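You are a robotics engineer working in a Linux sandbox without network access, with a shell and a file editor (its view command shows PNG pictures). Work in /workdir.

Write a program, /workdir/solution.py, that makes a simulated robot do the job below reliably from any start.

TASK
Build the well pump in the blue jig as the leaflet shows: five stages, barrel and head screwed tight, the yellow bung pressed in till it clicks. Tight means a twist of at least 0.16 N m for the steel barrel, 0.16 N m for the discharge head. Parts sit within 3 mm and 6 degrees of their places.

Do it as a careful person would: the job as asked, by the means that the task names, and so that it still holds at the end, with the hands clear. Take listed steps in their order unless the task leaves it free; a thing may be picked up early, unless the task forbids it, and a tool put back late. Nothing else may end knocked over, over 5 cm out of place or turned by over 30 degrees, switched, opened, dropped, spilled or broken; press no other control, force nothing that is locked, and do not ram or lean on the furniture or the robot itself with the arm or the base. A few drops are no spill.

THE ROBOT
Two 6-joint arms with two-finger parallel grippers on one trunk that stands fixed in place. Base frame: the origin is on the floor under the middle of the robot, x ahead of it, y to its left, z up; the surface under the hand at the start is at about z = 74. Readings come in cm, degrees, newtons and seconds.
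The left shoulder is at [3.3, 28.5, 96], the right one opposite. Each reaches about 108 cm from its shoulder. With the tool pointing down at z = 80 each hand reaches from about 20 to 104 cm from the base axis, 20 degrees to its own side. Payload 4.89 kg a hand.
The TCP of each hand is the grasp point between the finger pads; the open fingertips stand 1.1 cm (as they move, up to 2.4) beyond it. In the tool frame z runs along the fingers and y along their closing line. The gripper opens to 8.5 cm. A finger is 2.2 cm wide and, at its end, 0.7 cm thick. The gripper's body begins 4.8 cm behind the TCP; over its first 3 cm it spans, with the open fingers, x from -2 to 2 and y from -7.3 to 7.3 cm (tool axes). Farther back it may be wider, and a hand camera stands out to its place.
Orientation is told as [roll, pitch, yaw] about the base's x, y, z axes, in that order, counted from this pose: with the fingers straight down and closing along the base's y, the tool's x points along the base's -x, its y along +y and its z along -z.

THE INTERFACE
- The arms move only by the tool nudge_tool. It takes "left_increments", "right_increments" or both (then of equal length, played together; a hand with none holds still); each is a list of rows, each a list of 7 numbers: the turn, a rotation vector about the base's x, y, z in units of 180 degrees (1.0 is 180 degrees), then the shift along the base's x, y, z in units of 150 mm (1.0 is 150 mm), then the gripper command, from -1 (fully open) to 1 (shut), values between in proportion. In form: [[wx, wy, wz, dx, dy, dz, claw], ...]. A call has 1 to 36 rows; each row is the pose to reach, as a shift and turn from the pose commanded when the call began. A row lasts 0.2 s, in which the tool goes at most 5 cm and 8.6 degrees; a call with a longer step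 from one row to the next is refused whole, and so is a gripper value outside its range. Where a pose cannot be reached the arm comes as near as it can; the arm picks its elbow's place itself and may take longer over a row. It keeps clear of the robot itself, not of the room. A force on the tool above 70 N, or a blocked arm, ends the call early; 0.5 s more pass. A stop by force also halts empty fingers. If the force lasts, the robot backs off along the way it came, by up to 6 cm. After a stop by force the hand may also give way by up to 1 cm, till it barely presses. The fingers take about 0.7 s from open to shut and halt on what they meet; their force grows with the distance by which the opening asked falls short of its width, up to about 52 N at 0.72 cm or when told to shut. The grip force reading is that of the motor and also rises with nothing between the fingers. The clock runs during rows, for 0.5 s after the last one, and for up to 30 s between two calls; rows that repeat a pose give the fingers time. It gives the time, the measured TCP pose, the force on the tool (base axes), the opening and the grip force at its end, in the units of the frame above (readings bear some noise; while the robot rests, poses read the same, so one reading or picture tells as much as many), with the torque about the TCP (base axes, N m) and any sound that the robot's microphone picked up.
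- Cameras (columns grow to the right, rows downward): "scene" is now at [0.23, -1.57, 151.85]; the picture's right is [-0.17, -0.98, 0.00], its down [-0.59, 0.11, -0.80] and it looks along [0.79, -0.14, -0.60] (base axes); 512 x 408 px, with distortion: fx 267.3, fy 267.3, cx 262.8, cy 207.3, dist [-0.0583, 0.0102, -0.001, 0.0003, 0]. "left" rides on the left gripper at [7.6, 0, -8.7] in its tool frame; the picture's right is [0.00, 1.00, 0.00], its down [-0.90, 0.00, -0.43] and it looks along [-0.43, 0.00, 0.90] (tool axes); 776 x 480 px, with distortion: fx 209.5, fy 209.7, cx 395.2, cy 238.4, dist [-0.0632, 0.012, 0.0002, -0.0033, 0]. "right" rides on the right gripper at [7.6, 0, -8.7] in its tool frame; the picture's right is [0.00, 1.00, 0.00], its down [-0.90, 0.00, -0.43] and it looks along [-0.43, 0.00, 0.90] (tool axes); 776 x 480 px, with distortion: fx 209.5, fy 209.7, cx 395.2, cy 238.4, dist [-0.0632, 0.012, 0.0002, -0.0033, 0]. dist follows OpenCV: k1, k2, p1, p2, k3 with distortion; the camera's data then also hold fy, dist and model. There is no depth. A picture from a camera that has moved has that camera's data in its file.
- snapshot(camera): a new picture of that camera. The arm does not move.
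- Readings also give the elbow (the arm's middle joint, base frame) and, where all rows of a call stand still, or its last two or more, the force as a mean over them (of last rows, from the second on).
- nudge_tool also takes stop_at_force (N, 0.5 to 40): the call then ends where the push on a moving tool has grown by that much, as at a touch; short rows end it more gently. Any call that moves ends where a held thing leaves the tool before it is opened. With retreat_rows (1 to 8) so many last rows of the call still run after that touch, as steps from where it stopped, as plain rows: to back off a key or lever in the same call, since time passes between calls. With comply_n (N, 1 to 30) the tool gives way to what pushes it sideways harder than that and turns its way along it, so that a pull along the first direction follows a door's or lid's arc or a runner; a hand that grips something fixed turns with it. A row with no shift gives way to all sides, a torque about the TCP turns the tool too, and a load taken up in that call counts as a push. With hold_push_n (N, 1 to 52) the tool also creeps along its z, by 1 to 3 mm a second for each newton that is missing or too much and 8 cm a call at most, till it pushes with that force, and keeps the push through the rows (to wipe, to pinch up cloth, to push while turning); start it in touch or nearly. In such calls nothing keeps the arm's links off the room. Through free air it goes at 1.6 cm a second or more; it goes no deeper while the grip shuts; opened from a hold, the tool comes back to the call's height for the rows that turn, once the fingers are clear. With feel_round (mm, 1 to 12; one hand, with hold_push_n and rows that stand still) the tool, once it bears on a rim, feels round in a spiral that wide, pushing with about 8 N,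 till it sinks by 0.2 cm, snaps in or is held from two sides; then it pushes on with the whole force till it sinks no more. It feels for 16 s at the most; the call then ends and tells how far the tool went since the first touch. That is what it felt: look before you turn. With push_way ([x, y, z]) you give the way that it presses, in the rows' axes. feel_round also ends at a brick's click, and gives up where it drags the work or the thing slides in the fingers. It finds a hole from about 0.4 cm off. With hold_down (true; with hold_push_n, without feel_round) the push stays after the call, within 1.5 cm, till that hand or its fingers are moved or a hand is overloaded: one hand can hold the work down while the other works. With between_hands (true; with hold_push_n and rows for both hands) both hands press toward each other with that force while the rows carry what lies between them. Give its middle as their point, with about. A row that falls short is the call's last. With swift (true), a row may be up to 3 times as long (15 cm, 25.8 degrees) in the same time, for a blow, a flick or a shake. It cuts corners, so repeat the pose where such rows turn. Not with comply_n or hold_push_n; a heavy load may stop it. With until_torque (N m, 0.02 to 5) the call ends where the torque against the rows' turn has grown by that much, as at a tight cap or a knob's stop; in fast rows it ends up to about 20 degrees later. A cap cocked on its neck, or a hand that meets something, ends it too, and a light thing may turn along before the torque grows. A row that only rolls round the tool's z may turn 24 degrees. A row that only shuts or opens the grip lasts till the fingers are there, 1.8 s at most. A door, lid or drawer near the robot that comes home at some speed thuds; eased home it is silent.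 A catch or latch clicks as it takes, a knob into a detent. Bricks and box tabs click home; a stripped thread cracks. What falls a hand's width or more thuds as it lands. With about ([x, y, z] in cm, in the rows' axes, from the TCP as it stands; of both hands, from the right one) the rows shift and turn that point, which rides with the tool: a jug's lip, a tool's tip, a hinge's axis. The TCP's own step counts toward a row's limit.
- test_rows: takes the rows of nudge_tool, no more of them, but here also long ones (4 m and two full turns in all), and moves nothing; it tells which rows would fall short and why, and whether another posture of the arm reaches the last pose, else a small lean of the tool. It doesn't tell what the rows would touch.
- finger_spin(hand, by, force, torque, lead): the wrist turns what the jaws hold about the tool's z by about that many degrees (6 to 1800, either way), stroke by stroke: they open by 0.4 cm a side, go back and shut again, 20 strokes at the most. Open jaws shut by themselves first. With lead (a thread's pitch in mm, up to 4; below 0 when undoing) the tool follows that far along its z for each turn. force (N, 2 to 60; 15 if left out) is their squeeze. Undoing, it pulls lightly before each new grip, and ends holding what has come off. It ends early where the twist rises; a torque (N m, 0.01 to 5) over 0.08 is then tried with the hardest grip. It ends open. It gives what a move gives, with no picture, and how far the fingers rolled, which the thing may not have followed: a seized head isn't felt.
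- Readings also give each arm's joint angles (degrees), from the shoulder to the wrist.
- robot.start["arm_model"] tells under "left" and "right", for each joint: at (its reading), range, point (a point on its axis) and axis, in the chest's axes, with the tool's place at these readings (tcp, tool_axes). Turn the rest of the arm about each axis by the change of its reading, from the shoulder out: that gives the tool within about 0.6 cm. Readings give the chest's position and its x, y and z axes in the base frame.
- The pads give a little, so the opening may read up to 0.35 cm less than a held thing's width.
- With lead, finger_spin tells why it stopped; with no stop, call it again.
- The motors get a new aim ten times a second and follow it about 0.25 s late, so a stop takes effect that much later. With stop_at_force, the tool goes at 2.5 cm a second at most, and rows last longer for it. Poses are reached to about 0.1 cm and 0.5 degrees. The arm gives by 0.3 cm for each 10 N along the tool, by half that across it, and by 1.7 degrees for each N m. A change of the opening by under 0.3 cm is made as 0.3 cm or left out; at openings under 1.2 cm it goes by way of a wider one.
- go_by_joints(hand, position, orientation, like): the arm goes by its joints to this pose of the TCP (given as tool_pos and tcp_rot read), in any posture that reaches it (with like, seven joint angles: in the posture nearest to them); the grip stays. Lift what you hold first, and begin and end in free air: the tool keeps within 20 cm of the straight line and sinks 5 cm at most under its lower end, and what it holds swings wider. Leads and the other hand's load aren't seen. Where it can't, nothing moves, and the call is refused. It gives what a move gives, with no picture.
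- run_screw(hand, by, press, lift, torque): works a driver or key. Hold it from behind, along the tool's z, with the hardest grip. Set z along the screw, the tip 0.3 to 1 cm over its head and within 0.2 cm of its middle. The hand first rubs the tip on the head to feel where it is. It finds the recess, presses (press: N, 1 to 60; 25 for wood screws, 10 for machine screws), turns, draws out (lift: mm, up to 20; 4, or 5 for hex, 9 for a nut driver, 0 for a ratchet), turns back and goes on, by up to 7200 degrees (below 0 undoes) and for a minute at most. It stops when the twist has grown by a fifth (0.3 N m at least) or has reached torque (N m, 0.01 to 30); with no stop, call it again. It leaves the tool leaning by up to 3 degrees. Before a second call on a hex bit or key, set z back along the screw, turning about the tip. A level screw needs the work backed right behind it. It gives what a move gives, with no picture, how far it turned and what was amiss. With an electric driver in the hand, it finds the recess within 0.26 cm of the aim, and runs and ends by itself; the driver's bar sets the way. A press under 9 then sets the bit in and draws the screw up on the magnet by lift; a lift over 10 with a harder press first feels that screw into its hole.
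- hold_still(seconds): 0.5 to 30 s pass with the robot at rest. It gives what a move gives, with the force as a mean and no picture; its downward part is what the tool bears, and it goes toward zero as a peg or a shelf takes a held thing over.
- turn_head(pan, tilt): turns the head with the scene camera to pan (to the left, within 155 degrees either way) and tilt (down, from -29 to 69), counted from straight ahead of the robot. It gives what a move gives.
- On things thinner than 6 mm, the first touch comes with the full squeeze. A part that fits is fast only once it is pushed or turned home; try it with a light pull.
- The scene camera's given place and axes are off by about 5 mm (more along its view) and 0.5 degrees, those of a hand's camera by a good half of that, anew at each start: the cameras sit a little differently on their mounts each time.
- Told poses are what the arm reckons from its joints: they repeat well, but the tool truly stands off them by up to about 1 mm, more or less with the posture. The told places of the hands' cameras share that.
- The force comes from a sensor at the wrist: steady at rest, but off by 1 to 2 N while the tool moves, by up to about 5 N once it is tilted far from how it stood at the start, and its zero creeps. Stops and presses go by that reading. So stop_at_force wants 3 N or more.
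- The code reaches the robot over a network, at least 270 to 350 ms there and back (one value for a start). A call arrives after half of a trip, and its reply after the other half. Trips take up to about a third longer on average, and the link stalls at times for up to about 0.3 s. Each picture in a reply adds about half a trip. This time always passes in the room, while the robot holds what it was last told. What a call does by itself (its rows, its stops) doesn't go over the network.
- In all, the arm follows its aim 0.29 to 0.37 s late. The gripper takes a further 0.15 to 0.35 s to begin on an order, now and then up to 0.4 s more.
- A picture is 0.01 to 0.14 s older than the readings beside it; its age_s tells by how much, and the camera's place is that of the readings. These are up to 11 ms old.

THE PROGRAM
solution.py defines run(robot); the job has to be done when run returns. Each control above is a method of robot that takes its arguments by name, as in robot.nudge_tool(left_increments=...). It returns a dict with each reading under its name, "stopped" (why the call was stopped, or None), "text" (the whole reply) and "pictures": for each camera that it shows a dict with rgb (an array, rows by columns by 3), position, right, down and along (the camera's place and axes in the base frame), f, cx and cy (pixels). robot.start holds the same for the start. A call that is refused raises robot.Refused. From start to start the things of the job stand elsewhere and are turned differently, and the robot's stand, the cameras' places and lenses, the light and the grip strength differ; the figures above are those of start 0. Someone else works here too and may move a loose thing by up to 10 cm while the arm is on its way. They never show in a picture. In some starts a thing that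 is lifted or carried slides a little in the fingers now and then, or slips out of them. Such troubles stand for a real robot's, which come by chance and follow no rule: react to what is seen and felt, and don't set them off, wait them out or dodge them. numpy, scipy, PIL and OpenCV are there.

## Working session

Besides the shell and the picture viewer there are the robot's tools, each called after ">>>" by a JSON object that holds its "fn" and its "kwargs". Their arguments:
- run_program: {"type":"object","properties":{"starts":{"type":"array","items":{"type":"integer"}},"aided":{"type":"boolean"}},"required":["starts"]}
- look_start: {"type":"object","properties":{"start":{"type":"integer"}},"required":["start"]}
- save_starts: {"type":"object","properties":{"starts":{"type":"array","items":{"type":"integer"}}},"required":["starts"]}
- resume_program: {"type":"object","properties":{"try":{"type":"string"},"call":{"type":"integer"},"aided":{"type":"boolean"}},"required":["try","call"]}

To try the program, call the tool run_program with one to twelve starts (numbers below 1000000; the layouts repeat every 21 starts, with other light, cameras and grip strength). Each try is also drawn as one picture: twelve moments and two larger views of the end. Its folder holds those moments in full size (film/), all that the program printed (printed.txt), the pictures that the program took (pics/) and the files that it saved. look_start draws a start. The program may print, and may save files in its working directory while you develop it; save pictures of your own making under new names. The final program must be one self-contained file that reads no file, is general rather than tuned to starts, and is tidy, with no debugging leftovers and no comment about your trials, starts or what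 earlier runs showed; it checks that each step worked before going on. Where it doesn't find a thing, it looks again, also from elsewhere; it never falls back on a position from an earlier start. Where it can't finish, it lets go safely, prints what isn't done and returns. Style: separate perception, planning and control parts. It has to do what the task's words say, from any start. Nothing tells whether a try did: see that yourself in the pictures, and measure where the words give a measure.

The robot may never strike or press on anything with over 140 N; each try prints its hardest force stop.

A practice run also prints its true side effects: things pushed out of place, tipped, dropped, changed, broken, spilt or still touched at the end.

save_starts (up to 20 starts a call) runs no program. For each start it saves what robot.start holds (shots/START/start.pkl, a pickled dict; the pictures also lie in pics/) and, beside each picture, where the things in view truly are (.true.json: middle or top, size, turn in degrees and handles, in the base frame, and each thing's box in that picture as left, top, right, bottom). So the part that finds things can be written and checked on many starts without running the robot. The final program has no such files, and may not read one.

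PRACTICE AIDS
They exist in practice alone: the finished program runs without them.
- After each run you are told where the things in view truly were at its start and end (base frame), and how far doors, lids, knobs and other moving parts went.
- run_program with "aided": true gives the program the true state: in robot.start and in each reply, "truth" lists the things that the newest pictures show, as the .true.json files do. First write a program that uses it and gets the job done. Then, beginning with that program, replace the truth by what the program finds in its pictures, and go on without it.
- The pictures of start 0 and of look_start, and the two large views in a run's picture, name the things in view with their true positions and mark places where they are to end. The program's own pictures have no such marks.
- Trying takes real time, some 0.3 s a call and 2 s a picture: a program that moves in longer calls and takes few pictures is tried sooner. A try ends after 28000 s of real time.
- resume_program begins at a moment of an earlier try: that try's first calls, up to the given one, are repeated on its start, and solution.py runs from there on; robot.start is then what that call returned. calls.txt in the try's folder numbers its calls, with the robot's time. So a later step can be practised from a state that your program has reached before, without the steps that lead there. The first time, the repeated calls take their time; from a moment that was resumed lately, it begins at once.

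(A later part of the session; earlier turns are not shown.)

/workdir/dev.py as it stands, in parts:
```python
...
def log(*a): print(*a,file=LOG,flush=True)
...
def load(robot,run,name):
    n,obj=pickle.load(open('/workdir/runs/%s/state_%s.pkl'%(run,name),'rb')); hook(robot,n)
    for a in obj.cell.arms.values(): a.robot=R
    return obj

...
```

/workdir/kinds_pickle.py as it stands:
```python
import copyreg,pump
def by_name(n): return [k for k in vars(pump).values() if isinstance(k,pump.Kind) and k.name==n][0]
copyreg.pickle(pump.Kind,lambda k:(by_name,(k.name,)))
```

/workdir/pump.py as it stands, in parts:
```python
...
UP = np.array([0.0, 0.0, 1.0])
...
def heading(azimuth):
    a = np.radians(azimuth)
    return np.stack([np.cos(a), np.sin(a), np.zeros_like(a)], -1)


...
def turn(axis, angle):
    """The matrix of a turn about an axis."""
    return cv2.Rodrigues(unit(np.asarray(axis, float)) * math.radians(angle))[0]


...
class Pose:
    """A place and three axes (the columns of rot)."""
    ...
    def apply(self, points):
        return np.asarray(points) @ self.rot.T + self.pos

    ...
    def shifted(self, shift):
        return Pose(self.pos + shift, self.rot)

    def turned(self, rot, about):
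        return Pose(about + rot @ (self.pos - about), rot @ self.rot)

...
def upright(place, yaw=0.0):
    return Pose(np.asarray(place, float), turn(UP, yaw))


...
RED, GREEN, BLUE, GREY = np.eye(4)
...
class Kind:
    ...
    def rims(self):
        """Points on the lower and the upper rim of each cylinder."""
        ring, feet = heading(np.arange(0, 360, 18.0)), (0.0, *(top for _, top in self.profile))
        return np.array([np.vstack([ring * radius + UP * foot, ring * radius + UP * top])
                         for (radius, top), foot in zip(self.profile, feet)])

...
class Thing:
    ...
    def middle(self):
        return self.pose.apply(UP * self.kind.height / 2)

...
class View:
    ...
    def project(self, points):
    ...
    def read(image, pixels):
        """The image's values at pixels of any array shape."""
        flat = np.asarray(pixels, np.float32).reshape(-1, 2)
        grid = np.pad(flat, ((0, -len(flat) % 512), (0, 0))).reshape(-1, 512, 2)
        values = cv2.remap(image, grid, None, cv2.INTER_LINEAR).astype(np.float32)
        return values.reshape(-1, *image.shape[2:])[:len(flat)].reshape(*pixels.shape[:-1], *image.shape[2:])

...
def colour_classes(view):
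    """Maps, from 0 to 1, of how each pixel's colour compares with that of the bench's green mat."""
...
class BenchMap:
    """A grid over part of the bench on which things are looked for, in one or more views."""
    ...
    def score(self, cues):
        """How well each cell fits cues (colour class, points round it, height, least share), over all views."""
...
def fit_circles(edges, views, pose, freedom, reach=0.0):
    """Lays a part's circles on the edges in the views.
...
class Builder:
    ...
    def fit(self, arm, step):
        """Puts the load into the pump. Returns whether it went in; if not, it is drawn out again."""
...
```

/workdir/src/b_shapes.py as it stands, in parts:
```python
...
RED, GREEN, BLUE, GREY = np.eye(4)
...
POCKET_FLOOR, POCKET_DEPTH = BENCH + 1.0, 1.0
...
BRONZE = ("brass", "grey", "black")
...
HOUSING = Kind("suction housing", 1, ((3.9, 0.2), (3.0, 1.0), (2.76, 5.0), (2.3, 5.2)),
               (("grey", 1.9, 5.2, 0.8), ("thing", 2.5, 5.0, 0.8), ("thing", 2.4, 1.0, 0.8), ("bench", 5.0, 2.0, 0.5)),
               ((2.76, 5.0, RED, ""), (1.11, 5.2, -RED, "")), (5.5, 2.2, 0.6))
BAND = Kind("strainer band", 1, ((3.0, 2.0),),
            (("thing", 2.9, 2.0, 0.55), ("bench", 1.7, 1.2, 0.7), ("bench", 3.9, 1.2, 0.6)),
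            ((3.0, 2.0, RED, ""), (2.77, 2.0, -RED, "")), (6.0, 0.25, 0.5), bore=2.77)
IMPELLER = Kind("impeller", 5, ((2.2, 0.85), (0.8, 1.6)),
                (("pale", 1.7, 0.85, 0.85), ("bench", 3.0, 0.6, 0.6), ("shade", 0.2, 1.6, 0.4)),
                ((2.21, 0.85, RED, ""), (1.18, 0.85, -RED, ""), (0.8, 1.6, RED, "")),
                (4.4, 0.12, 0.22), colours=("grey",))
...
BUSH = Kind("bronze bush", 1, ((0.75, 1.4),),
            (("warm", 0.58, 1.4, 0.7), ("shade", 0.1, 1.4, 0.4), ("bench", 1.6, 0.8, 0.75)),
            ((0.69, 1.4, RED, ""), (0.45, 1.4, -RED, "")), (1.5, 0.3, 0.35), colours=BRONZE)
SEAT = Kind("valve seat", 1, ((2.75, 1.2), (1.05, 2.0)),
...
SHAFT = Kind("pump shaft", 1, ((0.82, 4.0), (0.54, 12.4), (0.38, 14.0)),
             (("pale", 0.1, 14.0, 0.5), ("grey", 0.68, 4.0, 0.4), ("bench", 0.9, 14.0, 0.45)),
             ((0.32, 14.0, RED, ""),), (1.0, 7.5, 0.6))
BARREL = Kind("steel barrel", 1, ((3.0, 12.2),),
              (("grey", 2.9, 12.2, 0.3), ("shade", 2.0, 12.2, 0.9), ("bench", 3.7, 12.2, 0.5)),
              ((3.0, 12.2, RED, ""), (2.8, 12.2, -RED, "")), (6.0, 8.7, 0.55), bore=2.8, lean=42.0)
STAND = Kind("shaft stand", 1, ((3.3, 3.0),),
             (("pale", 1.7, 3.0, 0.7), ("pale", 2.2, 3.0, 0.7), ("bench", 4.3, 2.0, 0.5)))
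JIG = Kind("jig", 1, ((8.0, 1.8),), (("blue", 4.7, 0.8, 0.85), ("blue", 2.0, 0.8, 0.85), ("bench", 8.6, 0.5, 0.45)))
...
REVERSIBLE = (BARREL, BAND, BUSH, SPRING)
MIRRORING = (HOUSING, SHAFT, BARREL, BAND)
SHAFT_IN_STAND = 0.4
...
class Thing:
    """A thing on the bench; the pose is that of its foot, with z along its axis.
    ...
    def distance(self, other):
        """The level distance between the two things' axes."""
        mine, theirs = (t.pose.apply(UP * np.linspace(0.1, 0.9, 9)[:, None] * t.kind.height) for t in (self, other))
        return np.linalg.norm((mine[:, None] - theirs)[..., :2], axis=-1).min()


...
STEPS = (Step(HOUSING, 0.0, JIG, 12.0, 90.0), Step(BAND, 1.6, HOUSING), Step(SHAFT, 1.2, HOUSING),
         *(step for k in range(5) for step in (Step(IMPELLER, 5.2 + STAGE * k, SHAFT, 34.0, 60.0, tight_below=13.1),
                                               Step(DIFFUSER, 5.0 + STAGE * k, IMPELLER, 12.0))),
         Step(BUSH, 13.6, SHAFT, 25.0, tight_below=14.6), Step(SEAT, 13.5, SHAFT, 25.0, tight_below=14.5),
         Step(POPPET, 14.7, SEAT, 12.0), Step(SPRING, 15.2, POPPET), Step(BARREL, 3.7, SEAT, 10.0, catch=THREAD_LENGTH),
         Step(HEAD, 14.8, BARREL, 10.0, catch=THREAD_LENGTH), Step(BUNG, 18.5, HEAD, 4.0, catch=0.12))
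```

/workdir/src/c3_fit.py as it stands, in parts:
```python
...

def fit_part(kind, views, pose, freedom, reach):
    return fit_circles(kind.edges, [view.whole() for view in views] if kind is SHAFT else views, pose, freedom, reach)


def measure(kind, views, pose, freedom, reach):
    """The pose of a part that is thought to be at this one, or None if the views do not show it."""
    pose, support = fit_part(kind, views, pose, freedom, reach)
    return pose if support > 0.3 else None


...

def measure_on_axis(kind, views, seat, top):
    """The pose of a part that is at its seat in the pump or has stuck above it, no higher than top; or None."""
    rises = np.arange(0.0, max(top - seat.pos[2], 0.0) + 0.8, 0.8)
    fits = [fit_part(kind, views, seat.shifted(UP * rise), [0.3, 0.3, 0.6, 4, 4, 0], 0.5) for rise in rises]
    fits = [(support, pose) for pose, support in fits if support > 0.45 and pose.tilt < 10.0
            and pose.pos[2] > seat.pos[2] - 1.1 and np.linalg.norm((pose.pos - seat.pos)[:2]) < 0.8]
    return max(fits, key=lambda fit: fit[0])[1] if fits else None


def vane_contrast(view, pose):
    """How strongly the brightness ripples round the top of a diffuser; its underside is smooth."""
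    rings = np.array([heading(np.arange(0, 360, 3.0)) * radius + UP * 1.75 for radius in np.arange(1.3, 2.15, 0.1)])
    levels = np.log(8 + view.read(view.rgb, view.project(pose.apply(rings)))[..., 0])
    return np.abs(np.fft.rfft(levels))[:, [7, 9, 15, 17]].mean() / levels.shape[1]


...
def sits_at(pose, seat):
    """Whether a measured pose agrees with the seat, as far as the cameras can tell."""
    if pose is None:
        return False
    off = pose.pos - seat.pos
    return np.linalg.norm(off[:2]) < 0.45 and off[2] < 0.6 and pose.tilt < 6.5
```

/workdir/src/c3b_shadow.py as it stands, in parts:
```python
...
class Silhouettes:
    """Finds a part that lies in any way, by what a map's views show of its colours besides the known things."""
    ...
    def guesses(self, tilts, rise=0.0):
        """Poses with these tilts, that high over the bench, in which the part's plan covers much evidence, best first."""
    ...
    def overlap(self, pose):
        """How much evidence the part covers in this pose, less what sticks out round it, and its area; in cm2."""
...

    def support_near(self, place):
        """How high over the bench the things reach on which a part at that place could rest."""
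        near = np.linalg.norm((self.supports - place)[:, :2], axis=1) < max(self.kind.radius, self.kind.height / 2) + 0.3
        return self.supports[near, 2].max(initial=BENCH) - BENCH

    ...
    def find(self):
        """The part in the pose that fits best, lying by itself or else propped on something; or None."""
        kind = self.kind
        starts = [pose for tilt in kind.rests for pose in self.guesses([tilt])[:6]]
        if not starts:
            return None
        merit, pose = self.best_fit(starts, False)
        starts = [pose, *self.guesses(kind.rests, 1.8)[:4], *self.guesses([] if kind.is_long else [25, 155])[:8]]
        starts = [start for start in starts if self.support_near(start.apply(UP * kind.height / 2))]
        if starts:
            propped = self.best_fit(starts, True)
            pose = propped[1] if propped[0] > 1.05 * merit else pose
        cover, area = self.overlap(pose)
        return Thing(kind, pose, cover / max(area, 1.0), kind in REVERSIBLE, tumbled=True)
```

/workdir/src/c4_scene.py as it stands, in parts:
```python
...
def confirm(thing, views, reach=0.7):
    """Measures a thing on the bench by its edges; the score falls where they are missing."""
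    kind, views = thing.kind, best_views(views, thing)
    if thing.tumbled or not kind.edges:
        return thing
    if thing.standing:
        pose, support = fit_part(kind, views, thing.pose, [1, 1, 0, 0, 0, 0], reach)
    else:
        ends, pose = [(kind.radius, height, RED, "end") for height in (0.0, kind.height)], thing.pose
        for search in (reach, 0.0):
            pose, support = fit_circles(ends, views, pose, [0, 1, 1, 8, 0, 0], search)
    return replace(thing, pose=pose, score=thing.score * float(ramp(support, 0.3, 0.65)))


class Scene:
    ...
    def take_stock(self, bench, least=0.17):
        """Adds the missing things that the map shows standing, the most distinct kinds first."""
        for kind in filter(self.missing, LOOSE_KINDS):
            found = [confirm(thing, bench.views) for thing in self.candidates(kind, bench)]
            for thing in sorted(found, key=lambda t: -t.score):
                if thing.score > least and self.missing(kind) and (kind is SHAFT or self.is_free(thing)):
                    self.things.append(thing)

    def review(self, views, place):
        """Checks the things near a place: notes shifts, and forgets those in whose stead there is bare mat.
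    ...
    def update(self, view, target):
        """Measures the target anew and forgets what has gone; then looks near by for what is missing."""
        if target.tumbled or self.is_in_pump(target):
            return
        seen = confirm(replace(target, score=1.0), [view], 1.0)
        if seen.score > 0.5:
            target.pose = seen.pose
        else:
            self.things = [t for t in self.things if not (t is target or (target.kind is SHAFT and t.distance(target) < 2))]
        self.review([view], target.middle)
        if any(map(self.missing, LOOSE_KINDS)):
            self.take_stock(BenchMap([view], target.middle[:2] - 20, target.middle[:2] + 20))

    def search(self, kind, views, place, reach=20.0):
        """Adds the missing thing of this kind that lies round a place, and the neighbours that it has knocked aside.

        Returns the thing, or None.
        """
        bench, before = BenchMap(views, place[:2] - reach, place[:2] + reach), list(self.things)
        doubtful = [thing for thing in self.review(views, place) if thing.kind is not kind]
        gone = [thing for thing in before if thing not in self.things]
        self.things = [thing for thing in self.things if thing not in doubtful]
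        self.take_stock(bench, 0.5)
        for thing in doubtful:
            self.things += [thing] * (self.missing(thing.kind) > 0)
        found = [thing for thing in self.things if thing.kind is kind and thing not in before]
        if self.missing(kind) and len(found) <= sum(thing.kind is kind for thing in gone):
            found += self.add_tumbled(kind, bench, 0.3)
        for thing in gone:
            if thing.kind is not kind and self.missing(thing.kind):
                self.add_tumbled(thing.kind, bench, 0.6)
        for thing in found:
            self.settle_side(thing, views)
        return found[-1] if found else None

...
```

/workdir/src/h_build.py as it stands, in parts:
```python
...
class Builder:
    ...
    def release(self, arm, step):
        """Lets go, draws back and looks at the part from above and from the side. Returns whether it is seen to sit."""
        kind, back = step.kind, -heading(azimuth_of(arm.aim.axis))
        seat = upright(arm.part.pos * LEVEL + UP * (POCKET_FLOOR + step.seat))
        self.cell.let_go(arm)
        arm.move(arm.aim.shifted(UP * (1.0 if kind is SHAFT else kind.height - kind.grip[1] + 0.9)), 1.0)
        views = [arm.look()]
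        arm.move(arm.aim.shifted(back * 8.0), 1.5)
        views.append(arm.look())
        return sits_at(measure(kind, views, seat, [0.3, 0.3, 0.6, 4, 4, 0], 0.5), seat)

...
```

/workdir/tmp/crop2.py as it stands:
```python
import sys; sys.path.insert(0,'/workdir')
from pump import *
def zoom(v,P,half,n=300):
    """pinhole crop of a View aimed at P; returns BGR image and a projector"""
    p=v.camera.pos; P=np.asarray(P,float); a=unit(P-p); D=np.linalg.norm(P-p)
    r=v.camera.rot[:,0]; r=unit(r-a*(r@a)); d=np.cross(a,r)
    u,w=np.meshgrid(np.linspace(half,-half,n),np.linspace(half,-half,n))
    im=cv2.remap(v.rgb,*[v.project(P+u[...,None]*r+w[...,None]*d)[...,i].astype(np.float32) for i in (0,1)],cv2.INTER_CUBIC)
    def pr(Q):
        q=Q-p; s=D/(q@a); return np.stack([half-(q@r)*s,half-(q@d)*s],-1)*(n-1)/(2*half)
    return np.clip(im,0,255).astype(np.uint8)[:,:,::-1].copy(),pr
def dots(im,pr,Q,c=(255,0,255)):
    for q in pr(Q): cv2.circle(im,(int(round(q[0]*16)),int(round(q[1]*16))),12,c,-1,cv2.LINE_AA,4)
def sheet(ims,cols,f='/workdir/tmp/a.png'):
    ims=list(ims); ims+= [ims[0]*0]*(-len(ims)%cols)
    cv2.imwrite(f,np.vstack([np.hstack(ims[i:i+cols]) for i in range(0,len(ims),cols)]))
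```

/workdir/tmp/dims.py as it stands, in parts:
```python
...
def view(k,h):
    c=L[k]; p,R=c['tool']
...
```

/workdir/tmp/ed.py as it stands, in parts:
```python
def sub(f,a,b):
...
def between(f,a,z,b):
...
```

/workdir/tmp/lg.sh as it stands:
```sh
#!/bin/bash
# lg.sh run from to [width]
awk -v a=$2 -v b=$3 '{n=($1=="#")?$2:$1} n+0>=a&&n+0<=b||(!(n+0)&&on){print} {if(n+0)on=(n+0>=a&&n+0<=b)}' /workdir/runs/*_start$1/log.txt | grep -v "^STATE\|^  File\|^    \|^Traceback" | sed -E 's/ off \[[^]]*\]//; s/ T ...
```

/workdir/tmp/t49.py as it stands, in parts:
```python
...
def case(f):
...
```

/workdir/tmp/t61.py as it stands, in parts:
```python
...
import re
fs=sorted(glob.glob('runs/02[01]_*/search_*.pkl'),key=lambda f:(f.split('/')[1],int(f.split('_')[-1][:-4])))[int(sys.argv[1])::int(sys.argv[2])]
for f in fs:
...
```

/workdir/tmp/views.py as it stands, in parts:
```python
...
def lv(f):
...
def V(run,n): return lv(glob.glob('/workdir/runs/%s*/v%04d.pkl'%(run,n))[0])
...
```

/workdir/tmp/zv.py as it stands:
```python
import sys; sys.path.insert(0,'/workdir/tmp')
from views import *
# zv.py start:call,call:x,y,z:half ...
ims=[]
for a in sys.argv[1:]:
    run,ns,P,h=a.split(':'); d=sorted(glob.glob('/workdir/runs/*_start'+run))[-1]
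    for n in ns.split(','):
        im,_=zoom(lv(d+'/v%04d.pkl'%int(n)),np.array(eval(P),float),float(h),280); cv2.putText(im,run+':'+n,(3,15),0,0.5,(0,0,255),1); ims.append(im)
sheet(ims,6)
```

```bash
cd /workdir; cat > tmp/t66.py <<'E'
import sys; sys.path.insert(0,'/workdir/tmp')
from views import *
rows=pickle.load(open('tmp/sights.pkl','rb'))
res={}
for f,tag,step,truth,tool in rows:
    t=[t for t in truth if 'bush' in t['name'] and t['tilt'] in (0,180) and t['foot_top_z'][0]<74.1]
    if step==13 and t and np.linalg.norm((tool.pos-t[0]['centre'])[:2])<7:
        v=lv(f); c=np.array(t[0]['centre'],float); out=[]
        for ro,ri in ((0.69,0.45),(0.72,0.45),(0.72,0.43),(0.75,0.45),(0.75,0.42)):
            out.append(fit_circles(((ro,1.4,RED,""),(ri,1.4,-RED,"")),[v],upright(np.r_[c[:2],74]),[1,1,0,0,0,0],1.0)[1])
        res.setdefault((t[0]['tilt'],'grip' in tag),[]).append(out)
for k,r in res.items(): print(k,len(r),'min',np.min(r,0).round(2),'med',np.median(r,0).round(2))
E
python3 tmp/t66.py
```

```text
(0, False) 24 min [0.97 0.8  0.85 0.52 0.61] med [1.   0.91 0.99 0.63 0.81]
(0, True) 24 min [0.98 0.59 0.87 0.47 0.52] med [1.   0.8  0.98 0.52 0.66]
(180, False) 6 min [0.77 0.9  0.67 1.   0.77] med [0.92 0.97 0.77 1.   0.77]
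(180, True) 7 min [0.16 0.52 0.52 0.55 0.53] med [0.36 0.57 0.52 0.68 0.53]
```

```bash
cd /workdir; tmp/lg.sh 111 675 712 220 | grep -v "travel/go\|park/go"; cat > tmp/t67.py <<'E'
import sys; sys.path.insert(0,'/workdir/tmp')
from t49 import *
for f in sorted(glob.glob('runs/023_start111/search_*.pkl'))+sorted(glob.glob('runs/023_start113/search_*.pkl')):
    s,kind,place,views,mine,wrong=case(f); print(f,kind.name,[(t.kind.name[-5:],t.middle.round(0)[:2].tolist()) for t in s.things],[(t['centre'],t['tilt']) for t in mine])
E
python3 tmp/t67.py; python3 tmp/zv.py 111:696,699,702:88,18,75:12 113:886,889,892:103,17,75:8 114:369,372,375:86,0,80:8
```

```text
675 LOOK l put2/put_down/locate/look_from F [-0.3 -0.2 -2.2] gap 2.88
SEARCH 675 bronze bush r9 1s [('bronze bush', [80.0, 21.8, 74.8], 90, 12, 0.61, 'T')] gone [] [([80.0, 22.0, 74.7], -77.0, 180, 74.0)]
PUT bronze bush lean 60 [(array([80.01, 21.81, 74.75]), 90)]
681 LOOK l bring_out/take/grip/sight F [-1.6 -0.1 3. ] gap 2.88
682 t1210 l grip/move/ n1 tcp [81.77 22.21 79.09] az -168 F [-2.1 0.3 2.4] gap 2.88 0.1 
683 t1212 l bring_out/take/grip/feel n6 tcp [81.73 22.22 76.85] az -168 F [-1.6 -0.1 2.8] gap 2.88 0.1 
684 t1213 l take/grip/shut/set_gap n1 tcp [81.73 22.21 76.88] az -168 F [-1.3 -0.1 3. ] gap 1.47 48.1 
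686 t1216 l grip/move/ n4 part [79.33 21.69 77.25] az -168 F [-2.1 0.2 2. ] gap 1.47 47.6 
689 t1228 l put_down/move/ n1 part [79.99 21.99 75.12] az -55 F [-2. -0.2 -1.1] gap 1.47 47.6 
690 t1231 l bring_out/put2/put_down/feel n19 part [79.99 21.97 74.09] az -55 F [-2.2 -0.1 -0.2] gap 1.47 47.9 STOP row 11 
691 t1233 l put2/put_down/let_go/set_gap n1 tcp [78.82 23.66 76.54] az -55 F [-2.3 -0.1 -0.7] gap 2.96 0.0 
692 t1236 l put_down/move/ n7 tcp [75.81 27.92 79.52] az -55 F [-1.7 -0.1 -1.5] gap 2.96 0.0 
696 LOOK l put_down/locate/overlook/look_from F [ 0. 0.2 -2.4] gap 2.96
699 LOOK l put_down/locate/overlook/look_from F [-1.9 -0.7 -0.3] gap 2.96
702 LOOK l put_down/locate/overlook/look_from F [-2.6 -0.2 2. ] gap 2.96
SEARCH 702 bronze bush r20 1s [('bronze bush', [95.5, 14.2, 74.8], 90, 8, 0.49, 'T')] gone [] [([80.3, 22.1, 74.7], -145.0, 90, 73.7)]
705 LOOK l put2/put_down/locate/look_from F [-2.2 -0.1 2.7] gap 2.96
710 LOOK l put2/put_down/locate/look_from F [-2.2 -0.2 0.5] gap 2.96
runs/023_start111/search_330.pkl diffuser [(' seat', [96.0, -19.0]), ('oppet', [78.0, 7.0]), (' bung', [81.0, -40.0]), ('fuser', [101.0, -30.0]), ('fuser', [90.0, -30.0]), ('fuser', [95.0, -48.0]), ('eller', [84.0, 36.0]), ('eller', [85.0, 24.0]), ('eller', [98.0, 33.0]), (' head', [74.0, -11.0]), ('stand', [94.0, 15.0]), ('arrel', [73.0, -59.0]), ('pring', [65.0, 24.0]), (' bush', [80.0, 2.0])] [([81.3, -20.4, 75.0], 0)]
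runs/023_start111/search_342.pkl diffuser [(' seat', [96.0, -19.0]), ('oppet', [78.0, 7.0]), (' bung', [81.0, -40.0]), ('fuser', [101.0, -30.0]), ('fuser', [90.0, -30.0]), ('fuser', [95.0, -48.0]), ('eller', [84.0, 36.0]), ('eller', [85.0, 24.0]), ('eller', [98.0, 33.0]), (' head', [74.0, -11.0]), ('stand', [94.0, 15.0]), ('arrel', [73.0, -59.0]), ('pring', [65.0, 24.0]), (' bush', [80.0, 2.0])] [([81.3, -20.4, 75.0], 0)]
runs/023_start111/search_626.pkl bronze bush [(' seat', [96.0, -19.0]), ('oppet', [78.0, 7.0]), (' bung', [81.0, -40.0]), (' head', [74.0, -11.0]), ('stand', [94.0, 15.0]), ('arrel', [73.0, -59.0]), ('pring', [65.0, 24.0])] [([85.6, 0.4, 74.7], 90)]
runs/023_start111/search_639.pkl bronze bush [(' seat', [96.0, -19.0]), ('oppet', [78.0, 7.0]), (' bung', [81.0, -40.0]), (' head', [74.0, -11.0]), ('stand', [94.0, 15.0]), ('arrel', [73.0, -59.0]), ('pring', [65.0, 24.0])] [([85.6, 0.4, 74.7], 90)]
runs/023_start111/search_664.pkl bronze bush [(' seat', [96.0, -19.0]), ('oppet', [78.0, 7.0]), (' bung', [81.0, -40.0]), (' head', [74.0, -11.0]), ('stand', [94.0, 15.0]), ('arrel', [73.0, -59.0]), ('pring', [65.0, 24.0])] [([80.0, 22.0, 74.7], 180)]
runs/023_start111/search_675.pkl bronze bush [(' seat', [96.0, -19.0]), ('oppet', [78.0, 7.0]), (' bung', [81.0, -40.0]), (' head', [74.0, -11.0]), ('stand', [94.0, 15.0]), ('arrel', [73.0, -59.0]), ('pring', [65.0, 24.0])] [([80.0, 22.0, 74.7], 180)]
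runs/023_start111/search_702.pkl bronze bush [(' seat', [96.0, -19.0]), ('oppet', [78.0, 7.0]), (' bung', [81.0, -40.0]), (' head', [74.0, -11.0]), ('stand', [94.0, 15.0]), ('arrel', [73.0, -59.0]), ('pring', [65.0, 24.0])] [([80.3, 22.1, 74.7], 90)]
runs/023_start111/search_715.pkl bronze bush [(' seat', [96.0, -19.0]), ('oppet', [78.0, 7.0]), (' bung', [81.0, -40.0]), (' head', [74.0, -11.0]), ('stand', [94.0, 15.0]), ('arrel', [73.0, -59.0]), ('pring', [65.0, 24.0])] [([80.3, 22.1, 74.7], 90)]
runs/023_start113/search_116.pkl suction housing [(' seat', [99.0, 16.0]), ('oppet', [79.0, 44.0]), (' bung', [93.0, -18.0]), ('fuser', [67.0, -31.0]), ('fuser', [94.0, -10.0]), ('fuser', [79.0, -30.0]), ('fuser', [92.0, -31.0]), ('fuser', [68.0, -10.0]), ('eller', [66.0, 45.0]), ('eller', [66.0, 16.0]), ('eller', [65.0, 25.0]), ('eller', [76.0, 25.0]), ('eller', [92.0, 52.0]), (' head', [77.0, -4.0]), ('stand', [94.0, 30.0]), ('shaft', [94.0, 30.0]), ('arrel', [78.0, -18.0]), (' band', [102.0, -36.0]), ('pring', [70.0, 52.0]), (' bush', [90.0, 36.0])] [([81.1, 15.4, 76.6], 0)]
runs/023_start113/search_125.pkl suction housing [(' seat', [99.0, 16.0]), ('oppet', [79.0, 44.0]), (' bung', [93.0, -18.0]), ('fuser', [67.0, -31.0]), ('fuser', [94.0, -10.0]), ('fuser', [79.0, -30.0]), ('fuser', [92.0, -31.0]), ('fuser', [68.0, -10.0]), ('eller', [66.0, 45.0]), ('eller', [66.0, 16.0]), ('eller', [65.0, 25.0]), ('eller', [76.0, 25.0]), ('eller', [92.0, 52.0]), (' head', [77.0, -4.0]), ('stand', [94.0, 30.0]), ('shaft', [94.0, 30.0]), ('arrel', [78.0, -18.0]), (' band', [102.0, -36.0]), ('pring', [70.0, 52.0]), (' bush', [90.0, 36.0])] [([81.1, 15.4, 76.6], 0)]
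runs/023_start113/search_642.pkl diffuser [(' seat', [99.0, 16.0]), ('oppet', [79.0, 44.0]), (' bung', [93.0, -18.0]), (' head', [77.0, -4.0]), ('stand', [94.0, 30.0]), ('arrel', [78.0, -18.0]), ('pring', [70.0, 52.0]), (' bush', [90.0, 36.0])] [([82.1, -9.9, 75.0], 0)]
runs/023_start113/search_656.pkl diffuser [(' seat', [99.0, 16.0]), ('oppet', [79.0, 44.0]), (' bung', [93.0, -18.0]), (' head', [77.0, -4.0]), ('stand', [94.0, 30.0]), ('pring', [70.0, 52.0]), (' bush', [90.0, 36.0]), ('arrel', [78.0, -18.0])] [([82.1, -9.9, 75.0], 0)]
runs/023_start113/search_839.pkl valve spring [(' bung', [93.0, -18.0]), (' head', [77.0, -4.0]), ('stand', [94.0, 30.0]), ('arrel', [78.0, -18.0])] []
runs/023_start113/search_892.pkl valve spring [(' bung', [93.0, -18.0]), (' head', [77.0, -4.0]), ('stand', [94.0, 30.0]), ('arrel', [78.0, -18.0])] [([105.2, 17.8, 75.7], 90)]
runs/023_start113/search_903.pkl valve spring [(' bung', [93.0, -18.0]), (' head', [77.0, -4.0]), ('stand', [94.0, 30.0]), ('arrel', [78.0, -20.0])] [([105.2, 17.8, 75.7], 90)]
runs/023_start113/search_917.pkl valve spring [(' bung', [93.0, -18.0]), (' head', [77.0, -4.0]), ('stand', [94.0, 30.0]), ('arrel', [78.0, -20.0])] [([105.2, 17.8, 75.7], 90)]
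runs/023_start113/search_931.pkl valve spring [(' bung', [93.0, -18.0]), (' head', [77.0, -4.0]), ('stand', [94.0, 30.0]), ('arrel', [78.0, -20.0])] [([105.2, 17.8, 75.7], 90)]
```

View /workdir/tmp/a.png

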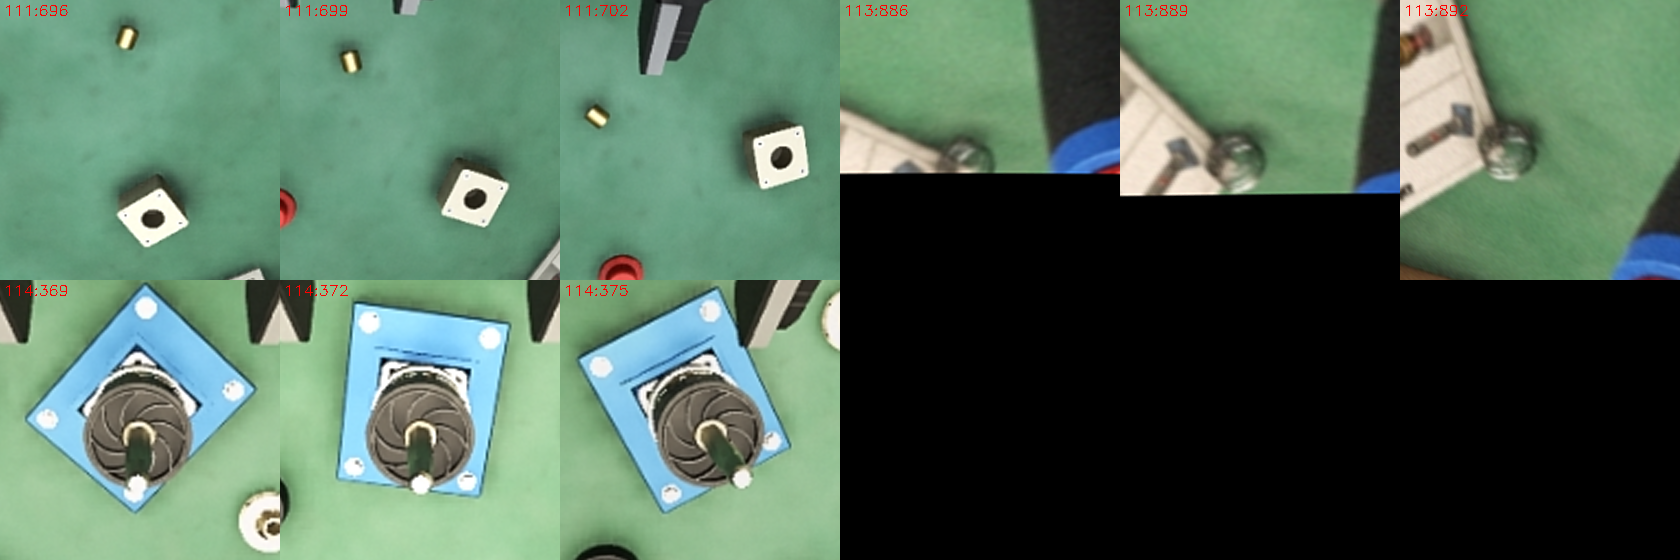

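```bash
cd /workdir; cat > tmp/ed1.py <<'E'
import sys; sys.path.insert(0,'/workdir/tmp')
from ed import *
sub('b_shapes.py','((0.69, 1.4, RED, ""), (0.45, 1.4, -RED, ""))','((0.72, 1.4, RED, ""), (0.43, 1.4, -RED, ""))')
sub('b_shapes.py','''("pale", 2.2, 3.0, 0.7), ("bench", 4.3, 2.0, 0.5)))''','''("pale", 2.2, 3.0, 0.7), ("bench", 4.3, 2.0, 0.5)), colours=BRONZE)''')
sub('b_shapes.py','MIRRORING = (HOUSING, SHAFT, BARREL, BAND)','MIRRORING = (HOUSING, SHAFT, BARREL, BAND, BUSH)')
between('c4_scene.py','''    if thing.standing:
        pose, support = fit_part(kind, views, thing.pose, [1, 1''','''    return replace(thing, pose=pose''','''    if thing.standing:
        fits = [fit_part(kind, views, thing.pose, [1, 1, 0, 0, 0, 0], search) for search in (0.0, reach)]
    else:
        fits = [fit_lying(kind, views, thing.pose.turned(turn(UP, angle), thing.middle), reach) for angle in (0, -6, 6)]
    pose, support = max(fits, key=lambda fit: fit[1])
''')
sub('c3_fit.py','''def measure(kind, views''','''def fit_lying(kind, views, pose, reach):
    """The same for a tube that lies on the bench."""
    edges = [(kind.radius, 0.0, RED, "end"), (kind.radius, kind.height, RED, "end"),
             (kind.radius, kind.height, RED - GREEN, "flanks")]
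    for search in (reach, reach / 2, 0.0, 0.0):
        pose, support = fit_circles(edges, views, pose, [0, 1, 1, 8, 0, 0], search)
    return pose, support


def measure(kind, views''')
sub('c3_fit.py','''def fit_part(kind, views, pose, freedom, reach):
''','''def fit_part(kind, views, pose, freedom, reach):
    """The pose in which an upright part's circles lie best on edges, and the share of them that does."""
''')
sub('c3_fit.py','''def measure_on_axis(''','''def colour_share(kind, views, pose):
    """How much of a part's top, in this pose, shows the colour that it should, from 0 to about 1."""
    name, radius, height, least = kind.cues[0]
    ring = pose.apply(heading(np.arange(0, 360, 10.0)) * radius + UP * height)
    return np.mean([view.read(colour_classes(view)[name], view.project(ring)) for view in views]) / least


def measure_on_axis(''')
sub('c3b_shadow.py','''    def support_near(''','''    def score(self, pose):
        """The share of the part's silhouette in this pose that the views bear out."""
        cover, area = self.overlap(pose)
        return cover / max(area, 1.0)

    def support_near(''')
sub('c3b_shadow.py','''        cover, area = self.overlap(pose)
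        return Thing(kind, pose, cover / max(area, 1.0), kind in REVERSIBLE, tumbled=True)''','''        return Thing(kind, pose, self.score(pose), kind in REVERSIBLE, tumbled=True)''')
between('c4_scene.py','''        seen = confirm(replace(target, score=1.0), [view], 1.0)''','''    def search(''','''        seen = confirm(replace(target, score=1.0), [view], 1.0)
        bench = BenchMap([view], target.middle[:2] - 20, target.middle[:2] + 20)
        if seen.score > 0.5:
            target.pose = seen.pose
        else:
            self.things = [t for t in self.things if not (t is target or (target.kind is SHAFT and t.distance(target) < 2))]
            if target.kind is not SHAFT and Silhouettes(target.kind, bench, self).score(target.pose) > 0.6:
                self.things.append(target)
        self.review([view], target.middle)
        self.take_stock(bench, 0.4)

''')
E
cat tmp/ed.py; python3 tmp/ed1.py; ./build.sh; sed -n 10,25p src/c4_scene.py
cat > tmp/t68.py <<'E'
import sys; sys.path.insert(0,'/workdir/tmp')
from views import *
import re
res={}
for d in sorted(glob.glob('runs/02[013]_*')):
    L=open(d+'/log.txt').read().split('\n'); looks=[]
    for l in L:
        m=re.match(r'(\d+) LOOK . \S*release',l)
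        if m: looks.append(int(m.group(1)))
        m=re.match(r'RESULT (\d+) .* part \[(.*?)\] True',l)
        if m:
            st=STEPS[int(m.group(1))]; p=np.array(m.group(2).split(),float); p[2]=POCKET_FLOOR+st.seat
            res.setdefault(st.kind.name,[]).append(colour_share(st.kind,[lv(d+'/v%04d.pkl'%n) for n in looks[-2:]],Pose(p)))
for k,r in res.items(): print(k,len(r),np.percentile(r,[0,5,50]).round(2))
vs=[V('023_start114',n) for n in (369,372,375)]
for z in (80.2,81.9,83.6): print(colour_share(IMPELLER,vs,Pose(np.array([86,0,z]))))
E
python3 tmp/t68.py; grep -h "RESULT [345] " runs/023_start114/log.txt
```

```text
def sub(f,a,b):
    f='/workdir/src/'+f; s=open(f).read(); assert s.count(a)==1,(f,a,s.count(a)); open(f,'w').write(s.replace(a,b))
def between(f,a,z,b):
    f='/workdir/src/'+f; s=open(f).read(); assert s.count(a)==1,(f,a,s.count(a)); i=s.index(a); j=s.index(z,i+len(a)) if z else len(s); open(f,'w').write(s[:i]+b+s[j:])
def confirm(thing, views, reach=0.7):
    """Measures a thing on the bench by its edges; the score falls where they are missing."""
    kind, views = thing.kind, best_views(views, thing)
    if thing.tumbled or not kind.edges:
        return thing
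    if thing.standing:
        fits = [fit_part(kind, views, thing.pose, [1, 1, 0, 0, 0, 0], search) for search in (0.0, reach)]
    else:
        fits = [fit_lying(kind, views, thing.pose.turned(turn(UP, angle), thing.middle), reach) for angle in (0, -6, 6)]
    pose, support = max(fits, key=lambda fit: fit[1])
    return replace(thing, pose=pose, score=thing.score * float(ramp(support, 0.3, 0.65)))


class Scene:
    """What is known of the bench: the loose things, the jig with the pump in it, and the furniture behind."""
    LOW, HIGH = np.array([55.0, -78.0]), np.array([120.0, 78.0])
suction housing 19 [1.07 1.23 1.25]
strainer band 19 [1.82 1.82 1.82]
pump shaft 16 [1.8  1.82 2.  ]
impeller 73 [0.94 1.04 1.11]
diffuser 70 [1.07 1.11 1.16]
bronze bush 10 [1.43 1.43 1.43]
valve seat 10 [0.59 0.71 1.16]
valve poppet 10 [1.04 1.1  1.18]
steel barrel 6 [1.68 1.98 2.98]
discharge head 5 [1.25 1.25 1.25]
valve spring 6 [2.22 2.22 2.22]
yellow bung 4 [1.18 1.18 1.18]
0.0
0.0
0.00014714908
RESULT 3 impeller left part [86.11 -0.1  80.21] True [([86.1, 0.0, 81.1], -128.0, 0, 80.2)]
RESULT 4 diffuser right part [86.06  0.04 80.01] True [([86.0, 0.0, 81.0], 18.0, 0, 80.0)]
RESULT 5 impeller left part [86.14 -0.11 81.96] True [([86.1, 0.0, 82.8], -66.0, 0, 81.9)]
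```

```bash
cd /workdir; cat > tmp/ed1.py <<'E'
import sys; sys.path.insert(0,'/workdir/tmp')
from ed import *
between('c3_fit.py','def colour_share(','def vane_contrast','''def shows_colour(kind, views, pose):
    """Whether the top of a part in this pose has the colour that it should."""
    name, radius, height, least = kind.cues[0]
    ring = pose.apply(heading(np.arange(0, 360, 10.0)) * radius + UP * height)
    return np.mean([view.read(colour_classes(view)[name], view.project(ring)) for view in views]) > 0.35 * least


def measure_on_axis(kind, views, seat, top):
    """The pose of a part that is at its seat in the pump or has stuck above it, no higher than top; or None."""
    rises = np.arange(0.0, max(top - seat.pos[2], 0.0) + 0.8, 0.8)
    fits = [fit_part(kind, views, seat.shifted(UP * rise), [0.3, 0.3, 0.6, 4, 4, 0], 0.5) for rise in rises]
    fits = [(support, pose) for pose, support in fits
            if support > 0.45 and pose.tilt < 10.0 and pose.pos[2] > seat.pos[2] - 1.1
            and np.linalg.norm((pose.pos - seat.pos)[:2]) < 0.8 and shows_colour(kind, views, pose)]
    return max(fits, key=lambda fit: fit[0])[1] if fits else None


''')
sub('h_build.py','''        return sits_at(measure(kind, views, seat, [0.3, 0.3, 0.6, 4, 4, 0], 0.5), seat)''','''        return sits_at(measure(kind, views, seat, [0.3, 0.3, 0.6, 4, 4, 0], 0.5), seat) and shows_colour(kind, views, seat)''')
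E
python3 tmp/ed1.py; ./build.sh; nproc; sed -i "s#runs/02\[01\]_#runs/02[0-3]_#" tmp/t61.py; cat tmp/t62.py | head -30
(for i in 0 1 2 3; do python3 tmp/t61.py $i 4 "bush" > tmp/o$i.txt & done; wait; cat tmp/o[0-3].txt | sort)
```

```text
2
import sys,time; sys.path.insert(0,'/workdir/tmp')
from views import *
for d in sorted(glob.glob('runs/021_*')+glob.glob('runs/019_*'))[int(sys.argv[1])::2]:
    try: n,b=pickle.load(open(d+'/state_b0.pkl','rb'))
    except Exception as e: print(d,'no state',repr(e)[:60]); continue
    vs=[lv(f) for f in sorted(glob.glob(d+'/v*.pkl')) if int(f[-8:-4])<=n]
    views=[]
    for h in ('left','right'):
        mine=[v for v in vs if v.hand==h][:6]
        for v in mine: v.set_mount(b.cell.arms[h].mount)
        views+=mine
    t0=time.time(); s=Scene(views,b.cell.jig_seen['left']); old=b.cell.scene.things
    diff=[t.kind.name for t in s.things if min((np.linalg.norm(t.middle-o.middle) for o in old if o.kind is t.kind),default=9)>0.5]
    sh=[t for t in s.things if t.kind is SHAFT]
    print(d[5:],'%.0fs'%(time.time()-t0),len(s.things),len(old),'missing',[k.name for k in LOOSE_KINDS if s.missing(k)],'diff',diff,'shaft',[(round(t.score,2),t.pose.pos[2]) for t in sh],'least',min((round(t.score,2),t.kind.name) for t in s.things),flush=True)
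107_705 nze bush est (0, 0.76, 'S') true (180, 'd3') err 0.1
107_717 nze bush est (0, 0.52, 'S') true (180, 'd0') err 0.1
111_626 nze bush est (90, 0.75, 'T') true (90, 'd3') err 0.1
111_639 nze bush est (90, 0.81, 'T') true (90, 'd0') err 0.1
111_664 nze bush est (0, 0.69, 'S') true (180, 'd0') err 0.0
111_675 nze bush est (0, 0.52, 'S') true (180, 'd0') err 0.0
111_702 nze bush est (0, 0.76, 'T') true (90, 'd0') err 0.0
111_715 nze bush est None true (90, 'd17') err -1.0
43_953 nze bush est (0, 0.62, 'S') true (180, 'd10') err 0.1
44_964 nze bush est (64, 0.52, 'T') true (90, 'd3') err 7.6
45_276 nze bush est (90, 0.38, 'T') true (90, 'd22') err 21.4
47_900 nze bush est (73, 0.84, 'T') true (0, 'd14') err 1.7
48_556 nze bush est (0, 0.64, 'S') true (0, 'd3') err 0.1
49_753 nze bush est (90, 0.6, 'T') true (90, 'd13') err 0.1
50_403 nze bush est (0, 0.67, 'S') true (0, 'd0') err 21.9
51_482 nze bush est (0, 0.64, 'S') true (0, 'd6') err 0.1
```

```bash
cd /workdir; cat > tmp/ed1.py <<'E'
import sys; sys.path.insert(0,'/workdir/tmp')
from ed import *
sub('c4_scene.py','self.take_stock(bench, 0.5)','self.take_stock(bench, 0.4)')
sub('c3b_shadow.py','''        """The part in the pose that fits best, lying by itself or else propped on something; or None."""
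        kind = self.kind
        starts = [pose for tilt in kind.rests for pose in self.guesses([tilt])[:6]]''','''        """The part in the pose that fits best, lying by itself or else propped on something; or None.

        The bush counts as on its side: its silhouette is much the same when it stands, but then its edges show it.
        """
        kind = self.kind
        starts = [pose for tilt in ([90] if kind is BUSH else kind.rests) for pose in self.guesses([tilt])[:6]]''')
E
python3 tmp/ed1.py; ./build.sh; cat > tmp/t67.py <<'E'
import sys; sys.path.insert(0,'/workdir/tmp')
from t49 import *
ims=[]
for f in sys.argv[1:]:
    r,n=f.split('_'); f=glob.glob('runs/02*_start%s/search_%s.pkl'%(r,n))[0]
    s,kind,place,views,mine,wrong=case(f); th=s.search(kind,views,place); print(f,kind.name,place,th and (th.middle,th.pose.tilt,th.score),[(t['centre'],t['tilt']) for t in mine])
    for P in [t['centre'] for t in mine[:1]]+([th.middle] if th else []):
        for v in views[-3:]:
            im,pr=zoom(v,np.array(P,float),6,280)
            if th: dots(im,pr,th.pose.apply(kind.rims.reshape(-1,3)[::2]))
            ims.append(im)
sheet(ims,6)
E
python3 tmp/t67.py 44_964 50_403 47_900
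```

```text
runs/020_start44/search_964.pkl bronze bush [82.209  9.274 85.873] (array([80.509,  3.374, 76.778]), 63.668888824087496, np.float64(0.523441348690375)) [([79.9, 10.7, 74.7], 90)]
runs/020_start50/search_403.pkl bronze bush [81.776 13.977 92.622] (array([100.551,  15.622,  74.7  ]), 0.0, 0.6669207305022177) [([81.8, 14.0, 85.8], 0)]
runs/020_start47/search_900.pkl bronze bush [84.56   3.52  92.661] (array([99.541,  4.298, 75.102]), 72.6373700291576, np.float64(0.8383381523563076)) [([98.7, 4.6, 76.6], 0)]
```

View /workdir/tmp/a.png

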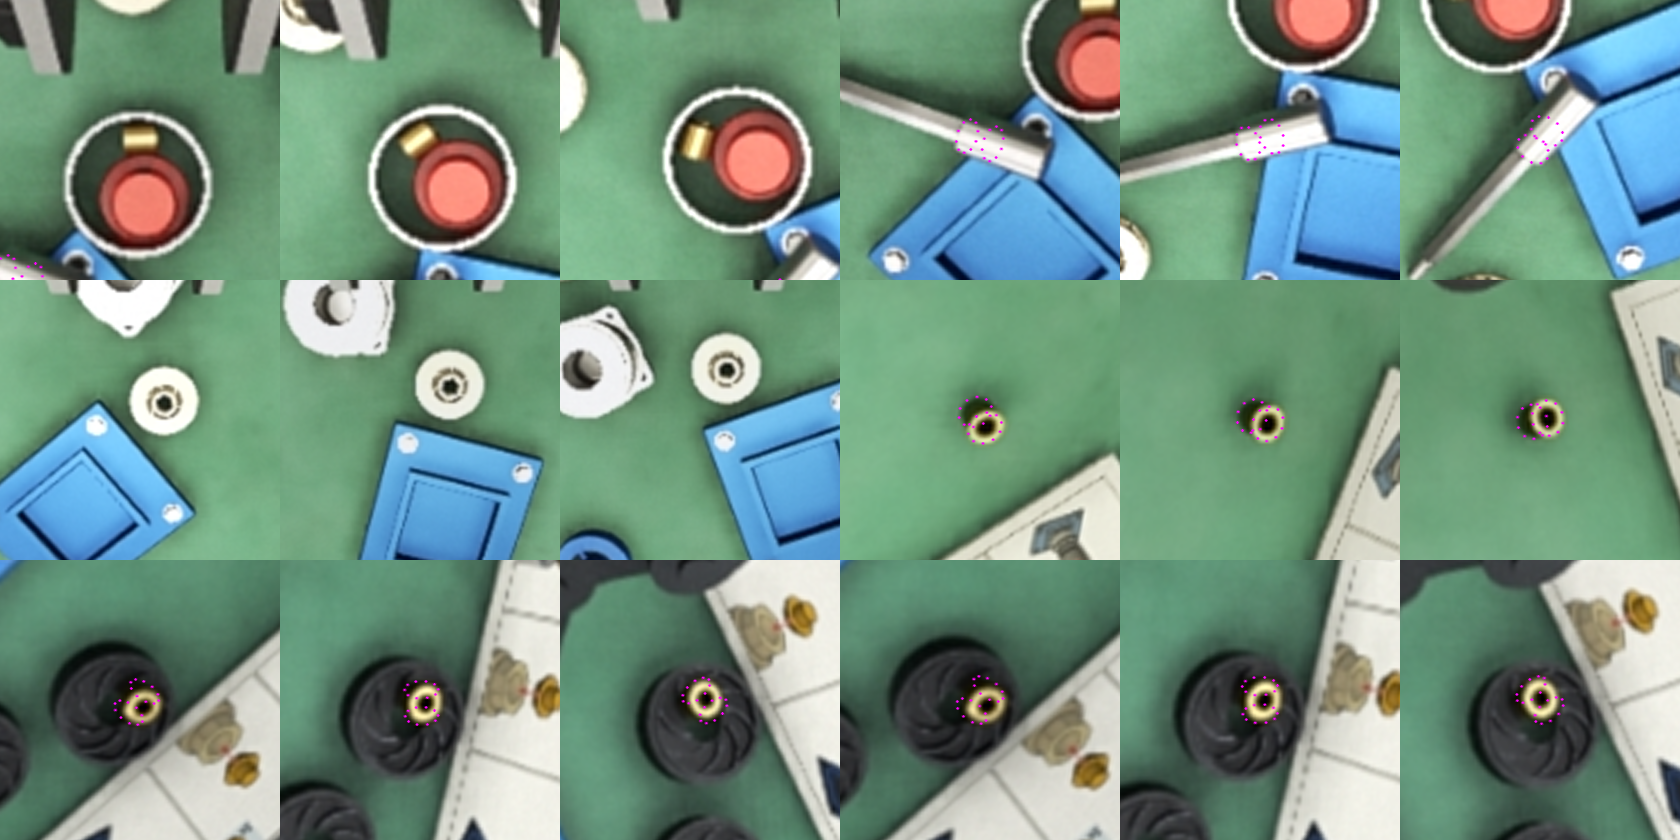

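```bash
cd /workdir; python3 tmp/t62.py 0 > tmp/o0.txt & python3 tmp/t62.py 1 > tmp/o1.txt; wait; cat tmp/o0.txt tmp/o1.txt | cut -c1-170; python3 tmp/lint.py pump.py; cat tmp/mock.py | head -30
```

```text
019_start1 27s 21 20 missing [] diff ['steel barrel'] shaft [(0.73, np.float64(74.40000017776714))] least (0.6, 'bronze bush')
runs/019_start22 no state FileNotFoundError(2, 'No such file or directory')
019_start24 25s 21 21 missing [] diff [] shaft [(0.57, np.float64(74.3999999699211))] least (0.37, 'diffuser')
runs/019_start30 no state FileNotFoundError(2, 'No such file or directory')
runs/019_start5 no state FileNotFoundError(2, 'No such file or directory')
019_start7 33s 20 19 missing ['diffuser'] diff ['diffuser', 'steel barrel'] shaft [(0.94, np.float64(74.39999643478593))] least (0.27, 'diffuser')
021_start63 28s 21 21 missing [] diff [] shaft [(1.0, np.float64(74.3999955541491))] least (0.53, 'diffuser')
021_start65 46s 21 21 missing [] diff [] shaft [(0.62, np.float64(74.4000007405121))] least (0.36, 'diffuser')
021_start67 34s 21 21 missing [] diff [] shaft [(0.73, np.float64(74.4000008851847))] least (0.36, 'diffuser')
021_start69 26s 21 21 missing [] diff [] shaft [(0.89, np.float64(74.39999892270768))] least (0.63, 'steel barrel')
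021_start71 28s 21 21 missing [] diff [] shaft [(0.89, np.float64(74.40000188046349))] least (0.36, 'diffuser')
runs/019_start21 no state FileNotFoundError(2, 'No such file or directory')
runs/019_start23 no state FileNotFoundError(2, 'No such file or directory')
runs/019_start26 no state FileNotFoundError(2, 'No such file or directory')
019_start4 28s 21 21 missing [] diff [] shaft [(0.57, np.float64(74.4000003549963))] least (0.49, 'steel barrel')
runs/019_start6 no state FileNotFoundError(2, 'No such file or directory')
runs/019_start8 no state FileNotFoundError(2, 'No such file or directory')
021_start64 25s 21 21 missing [] diff [] shaft [(0.57, np.float64(74.40000017091981))] least (0.57, 'bronze bush')
021_start66 28s 21 21 missing [] diff [] shaft [(0.68, np.float64(74.4000010848341))] least (0.46, 'bronze bush')
021_start68 26s 21 21 missing [] diff [] shaft [(0.78, np.float64(74.40000211148933))] least (0.42, 'diffuser')
021_start70 37s 21 21 missing [] diff ['steel barrel'] shaft [(1.0, np.float64(74.40000090552245))] least (0.41, 'bronze bush')
021_start72 44s 20 21 missing ['bronze bush'] diff [] shaft [(0.52, np.float64(74.40000476643092))] least (0.52, 'pump shaft')
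unused local half_width slab
unused local section slab
unused local bulk rests
undefined self top
unused local name genexpr
unused local at residuals
unused local at residuals
unused local name shows_colour
unused local ring shows_colour
unused local cells layer
unused local foot _walls
unused local slope _walls
unused local place review
unused local kind choice_of
unused local without obstacles
unused local near at
unused local pose column
unused local robot __init__
unused []
long lines 0 lines 2342
import sys,pickle,os; sys.path.insert(0,'/workdir/tmp'); os.chdir('/tmp')
from views import *
import dev
class Mock:
    class Refused(Exception): pass
    def __init__(s,b,view):
        s.b=b; s.pose={h:a.aim for h,a in b.cell.arms.items()}; s.r=dict(b.cell.arms['right'].reply); s.start=s.r; s.view=view; s.tot=0; s.rows=0; s.calls=0; s.width=4.5; s.limit=1e9
        s.r.update({k:v for k,v in b.cell.arms['left'].reply.items() if k.startswith('left')})
    def nudge_tool(s,**kw):
        s.calls+=1; s.r=dict(s.r); s.r['stopped']=None; s.r['text']=''
        for h in ('left','right'):
            rows=kw.get(h+'_increments')
            if not rows: continue
            p0=s.pose[h]; prev=np.zeros(7); assert len(rows)<=36
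            for r in rows:
                r=np.array(r); s.rows+=1
                assert np.linalg.norm(r[3:6]-prev[3:6])*15<=5 and np.linalg.norm(turn_vector(from_turn_vector(r[:3]*180)@from_turn_vector(prev[:3]*180).T))<=8.6,(r,prev)
                if r[6]>.99: s.tot-=(r[2]-prev[2])*180
                prev=r; s.pose[h]=Pose(p0.pos+r[3:6]*15,from_turn_vector(r[:3]*180)@p0.rot)
                if 'until_torque' in kw and s.tot>s.limit: s.r['stopped']='torque'; s.limit=s.tot; break
            s.r[h+'_finger_gap']=max((1-r[6])*4.25,s.width); s.r[h+'_torque']=[0,0,max(0,s.tot-s.limit)*.1]
            p=s.pose[h]; s.r[h+'_tool_pos']=p.pos; s.r[h+'_tcp_rot']=Rotation.from_matrix(p.rot@TOOL_DOWN.T).as_euler('xyz',degrees=True)
        return s.r
    def hold_still(s,seconds): return s.r
    def snapshot(s,camera):
        v=s.view; return {'text':'','pictures':{camera:dict(rgb=v.rgb,f=v.focal[0],fy=v.focal[1],cx=v.centre[0],cy=v.centre[1],dist=v.dist)}}
def mocked(run,name,n):
    _,b=pickle.load(open('/workdir/runs/%s/state_%s.pkl'%(run,name),'rb')); m=Mock(b,V(run,n)); R=dev.hook(m); R.step=0
    for a in b.cell.arms.values(): a.robot=R
    return b,m
```

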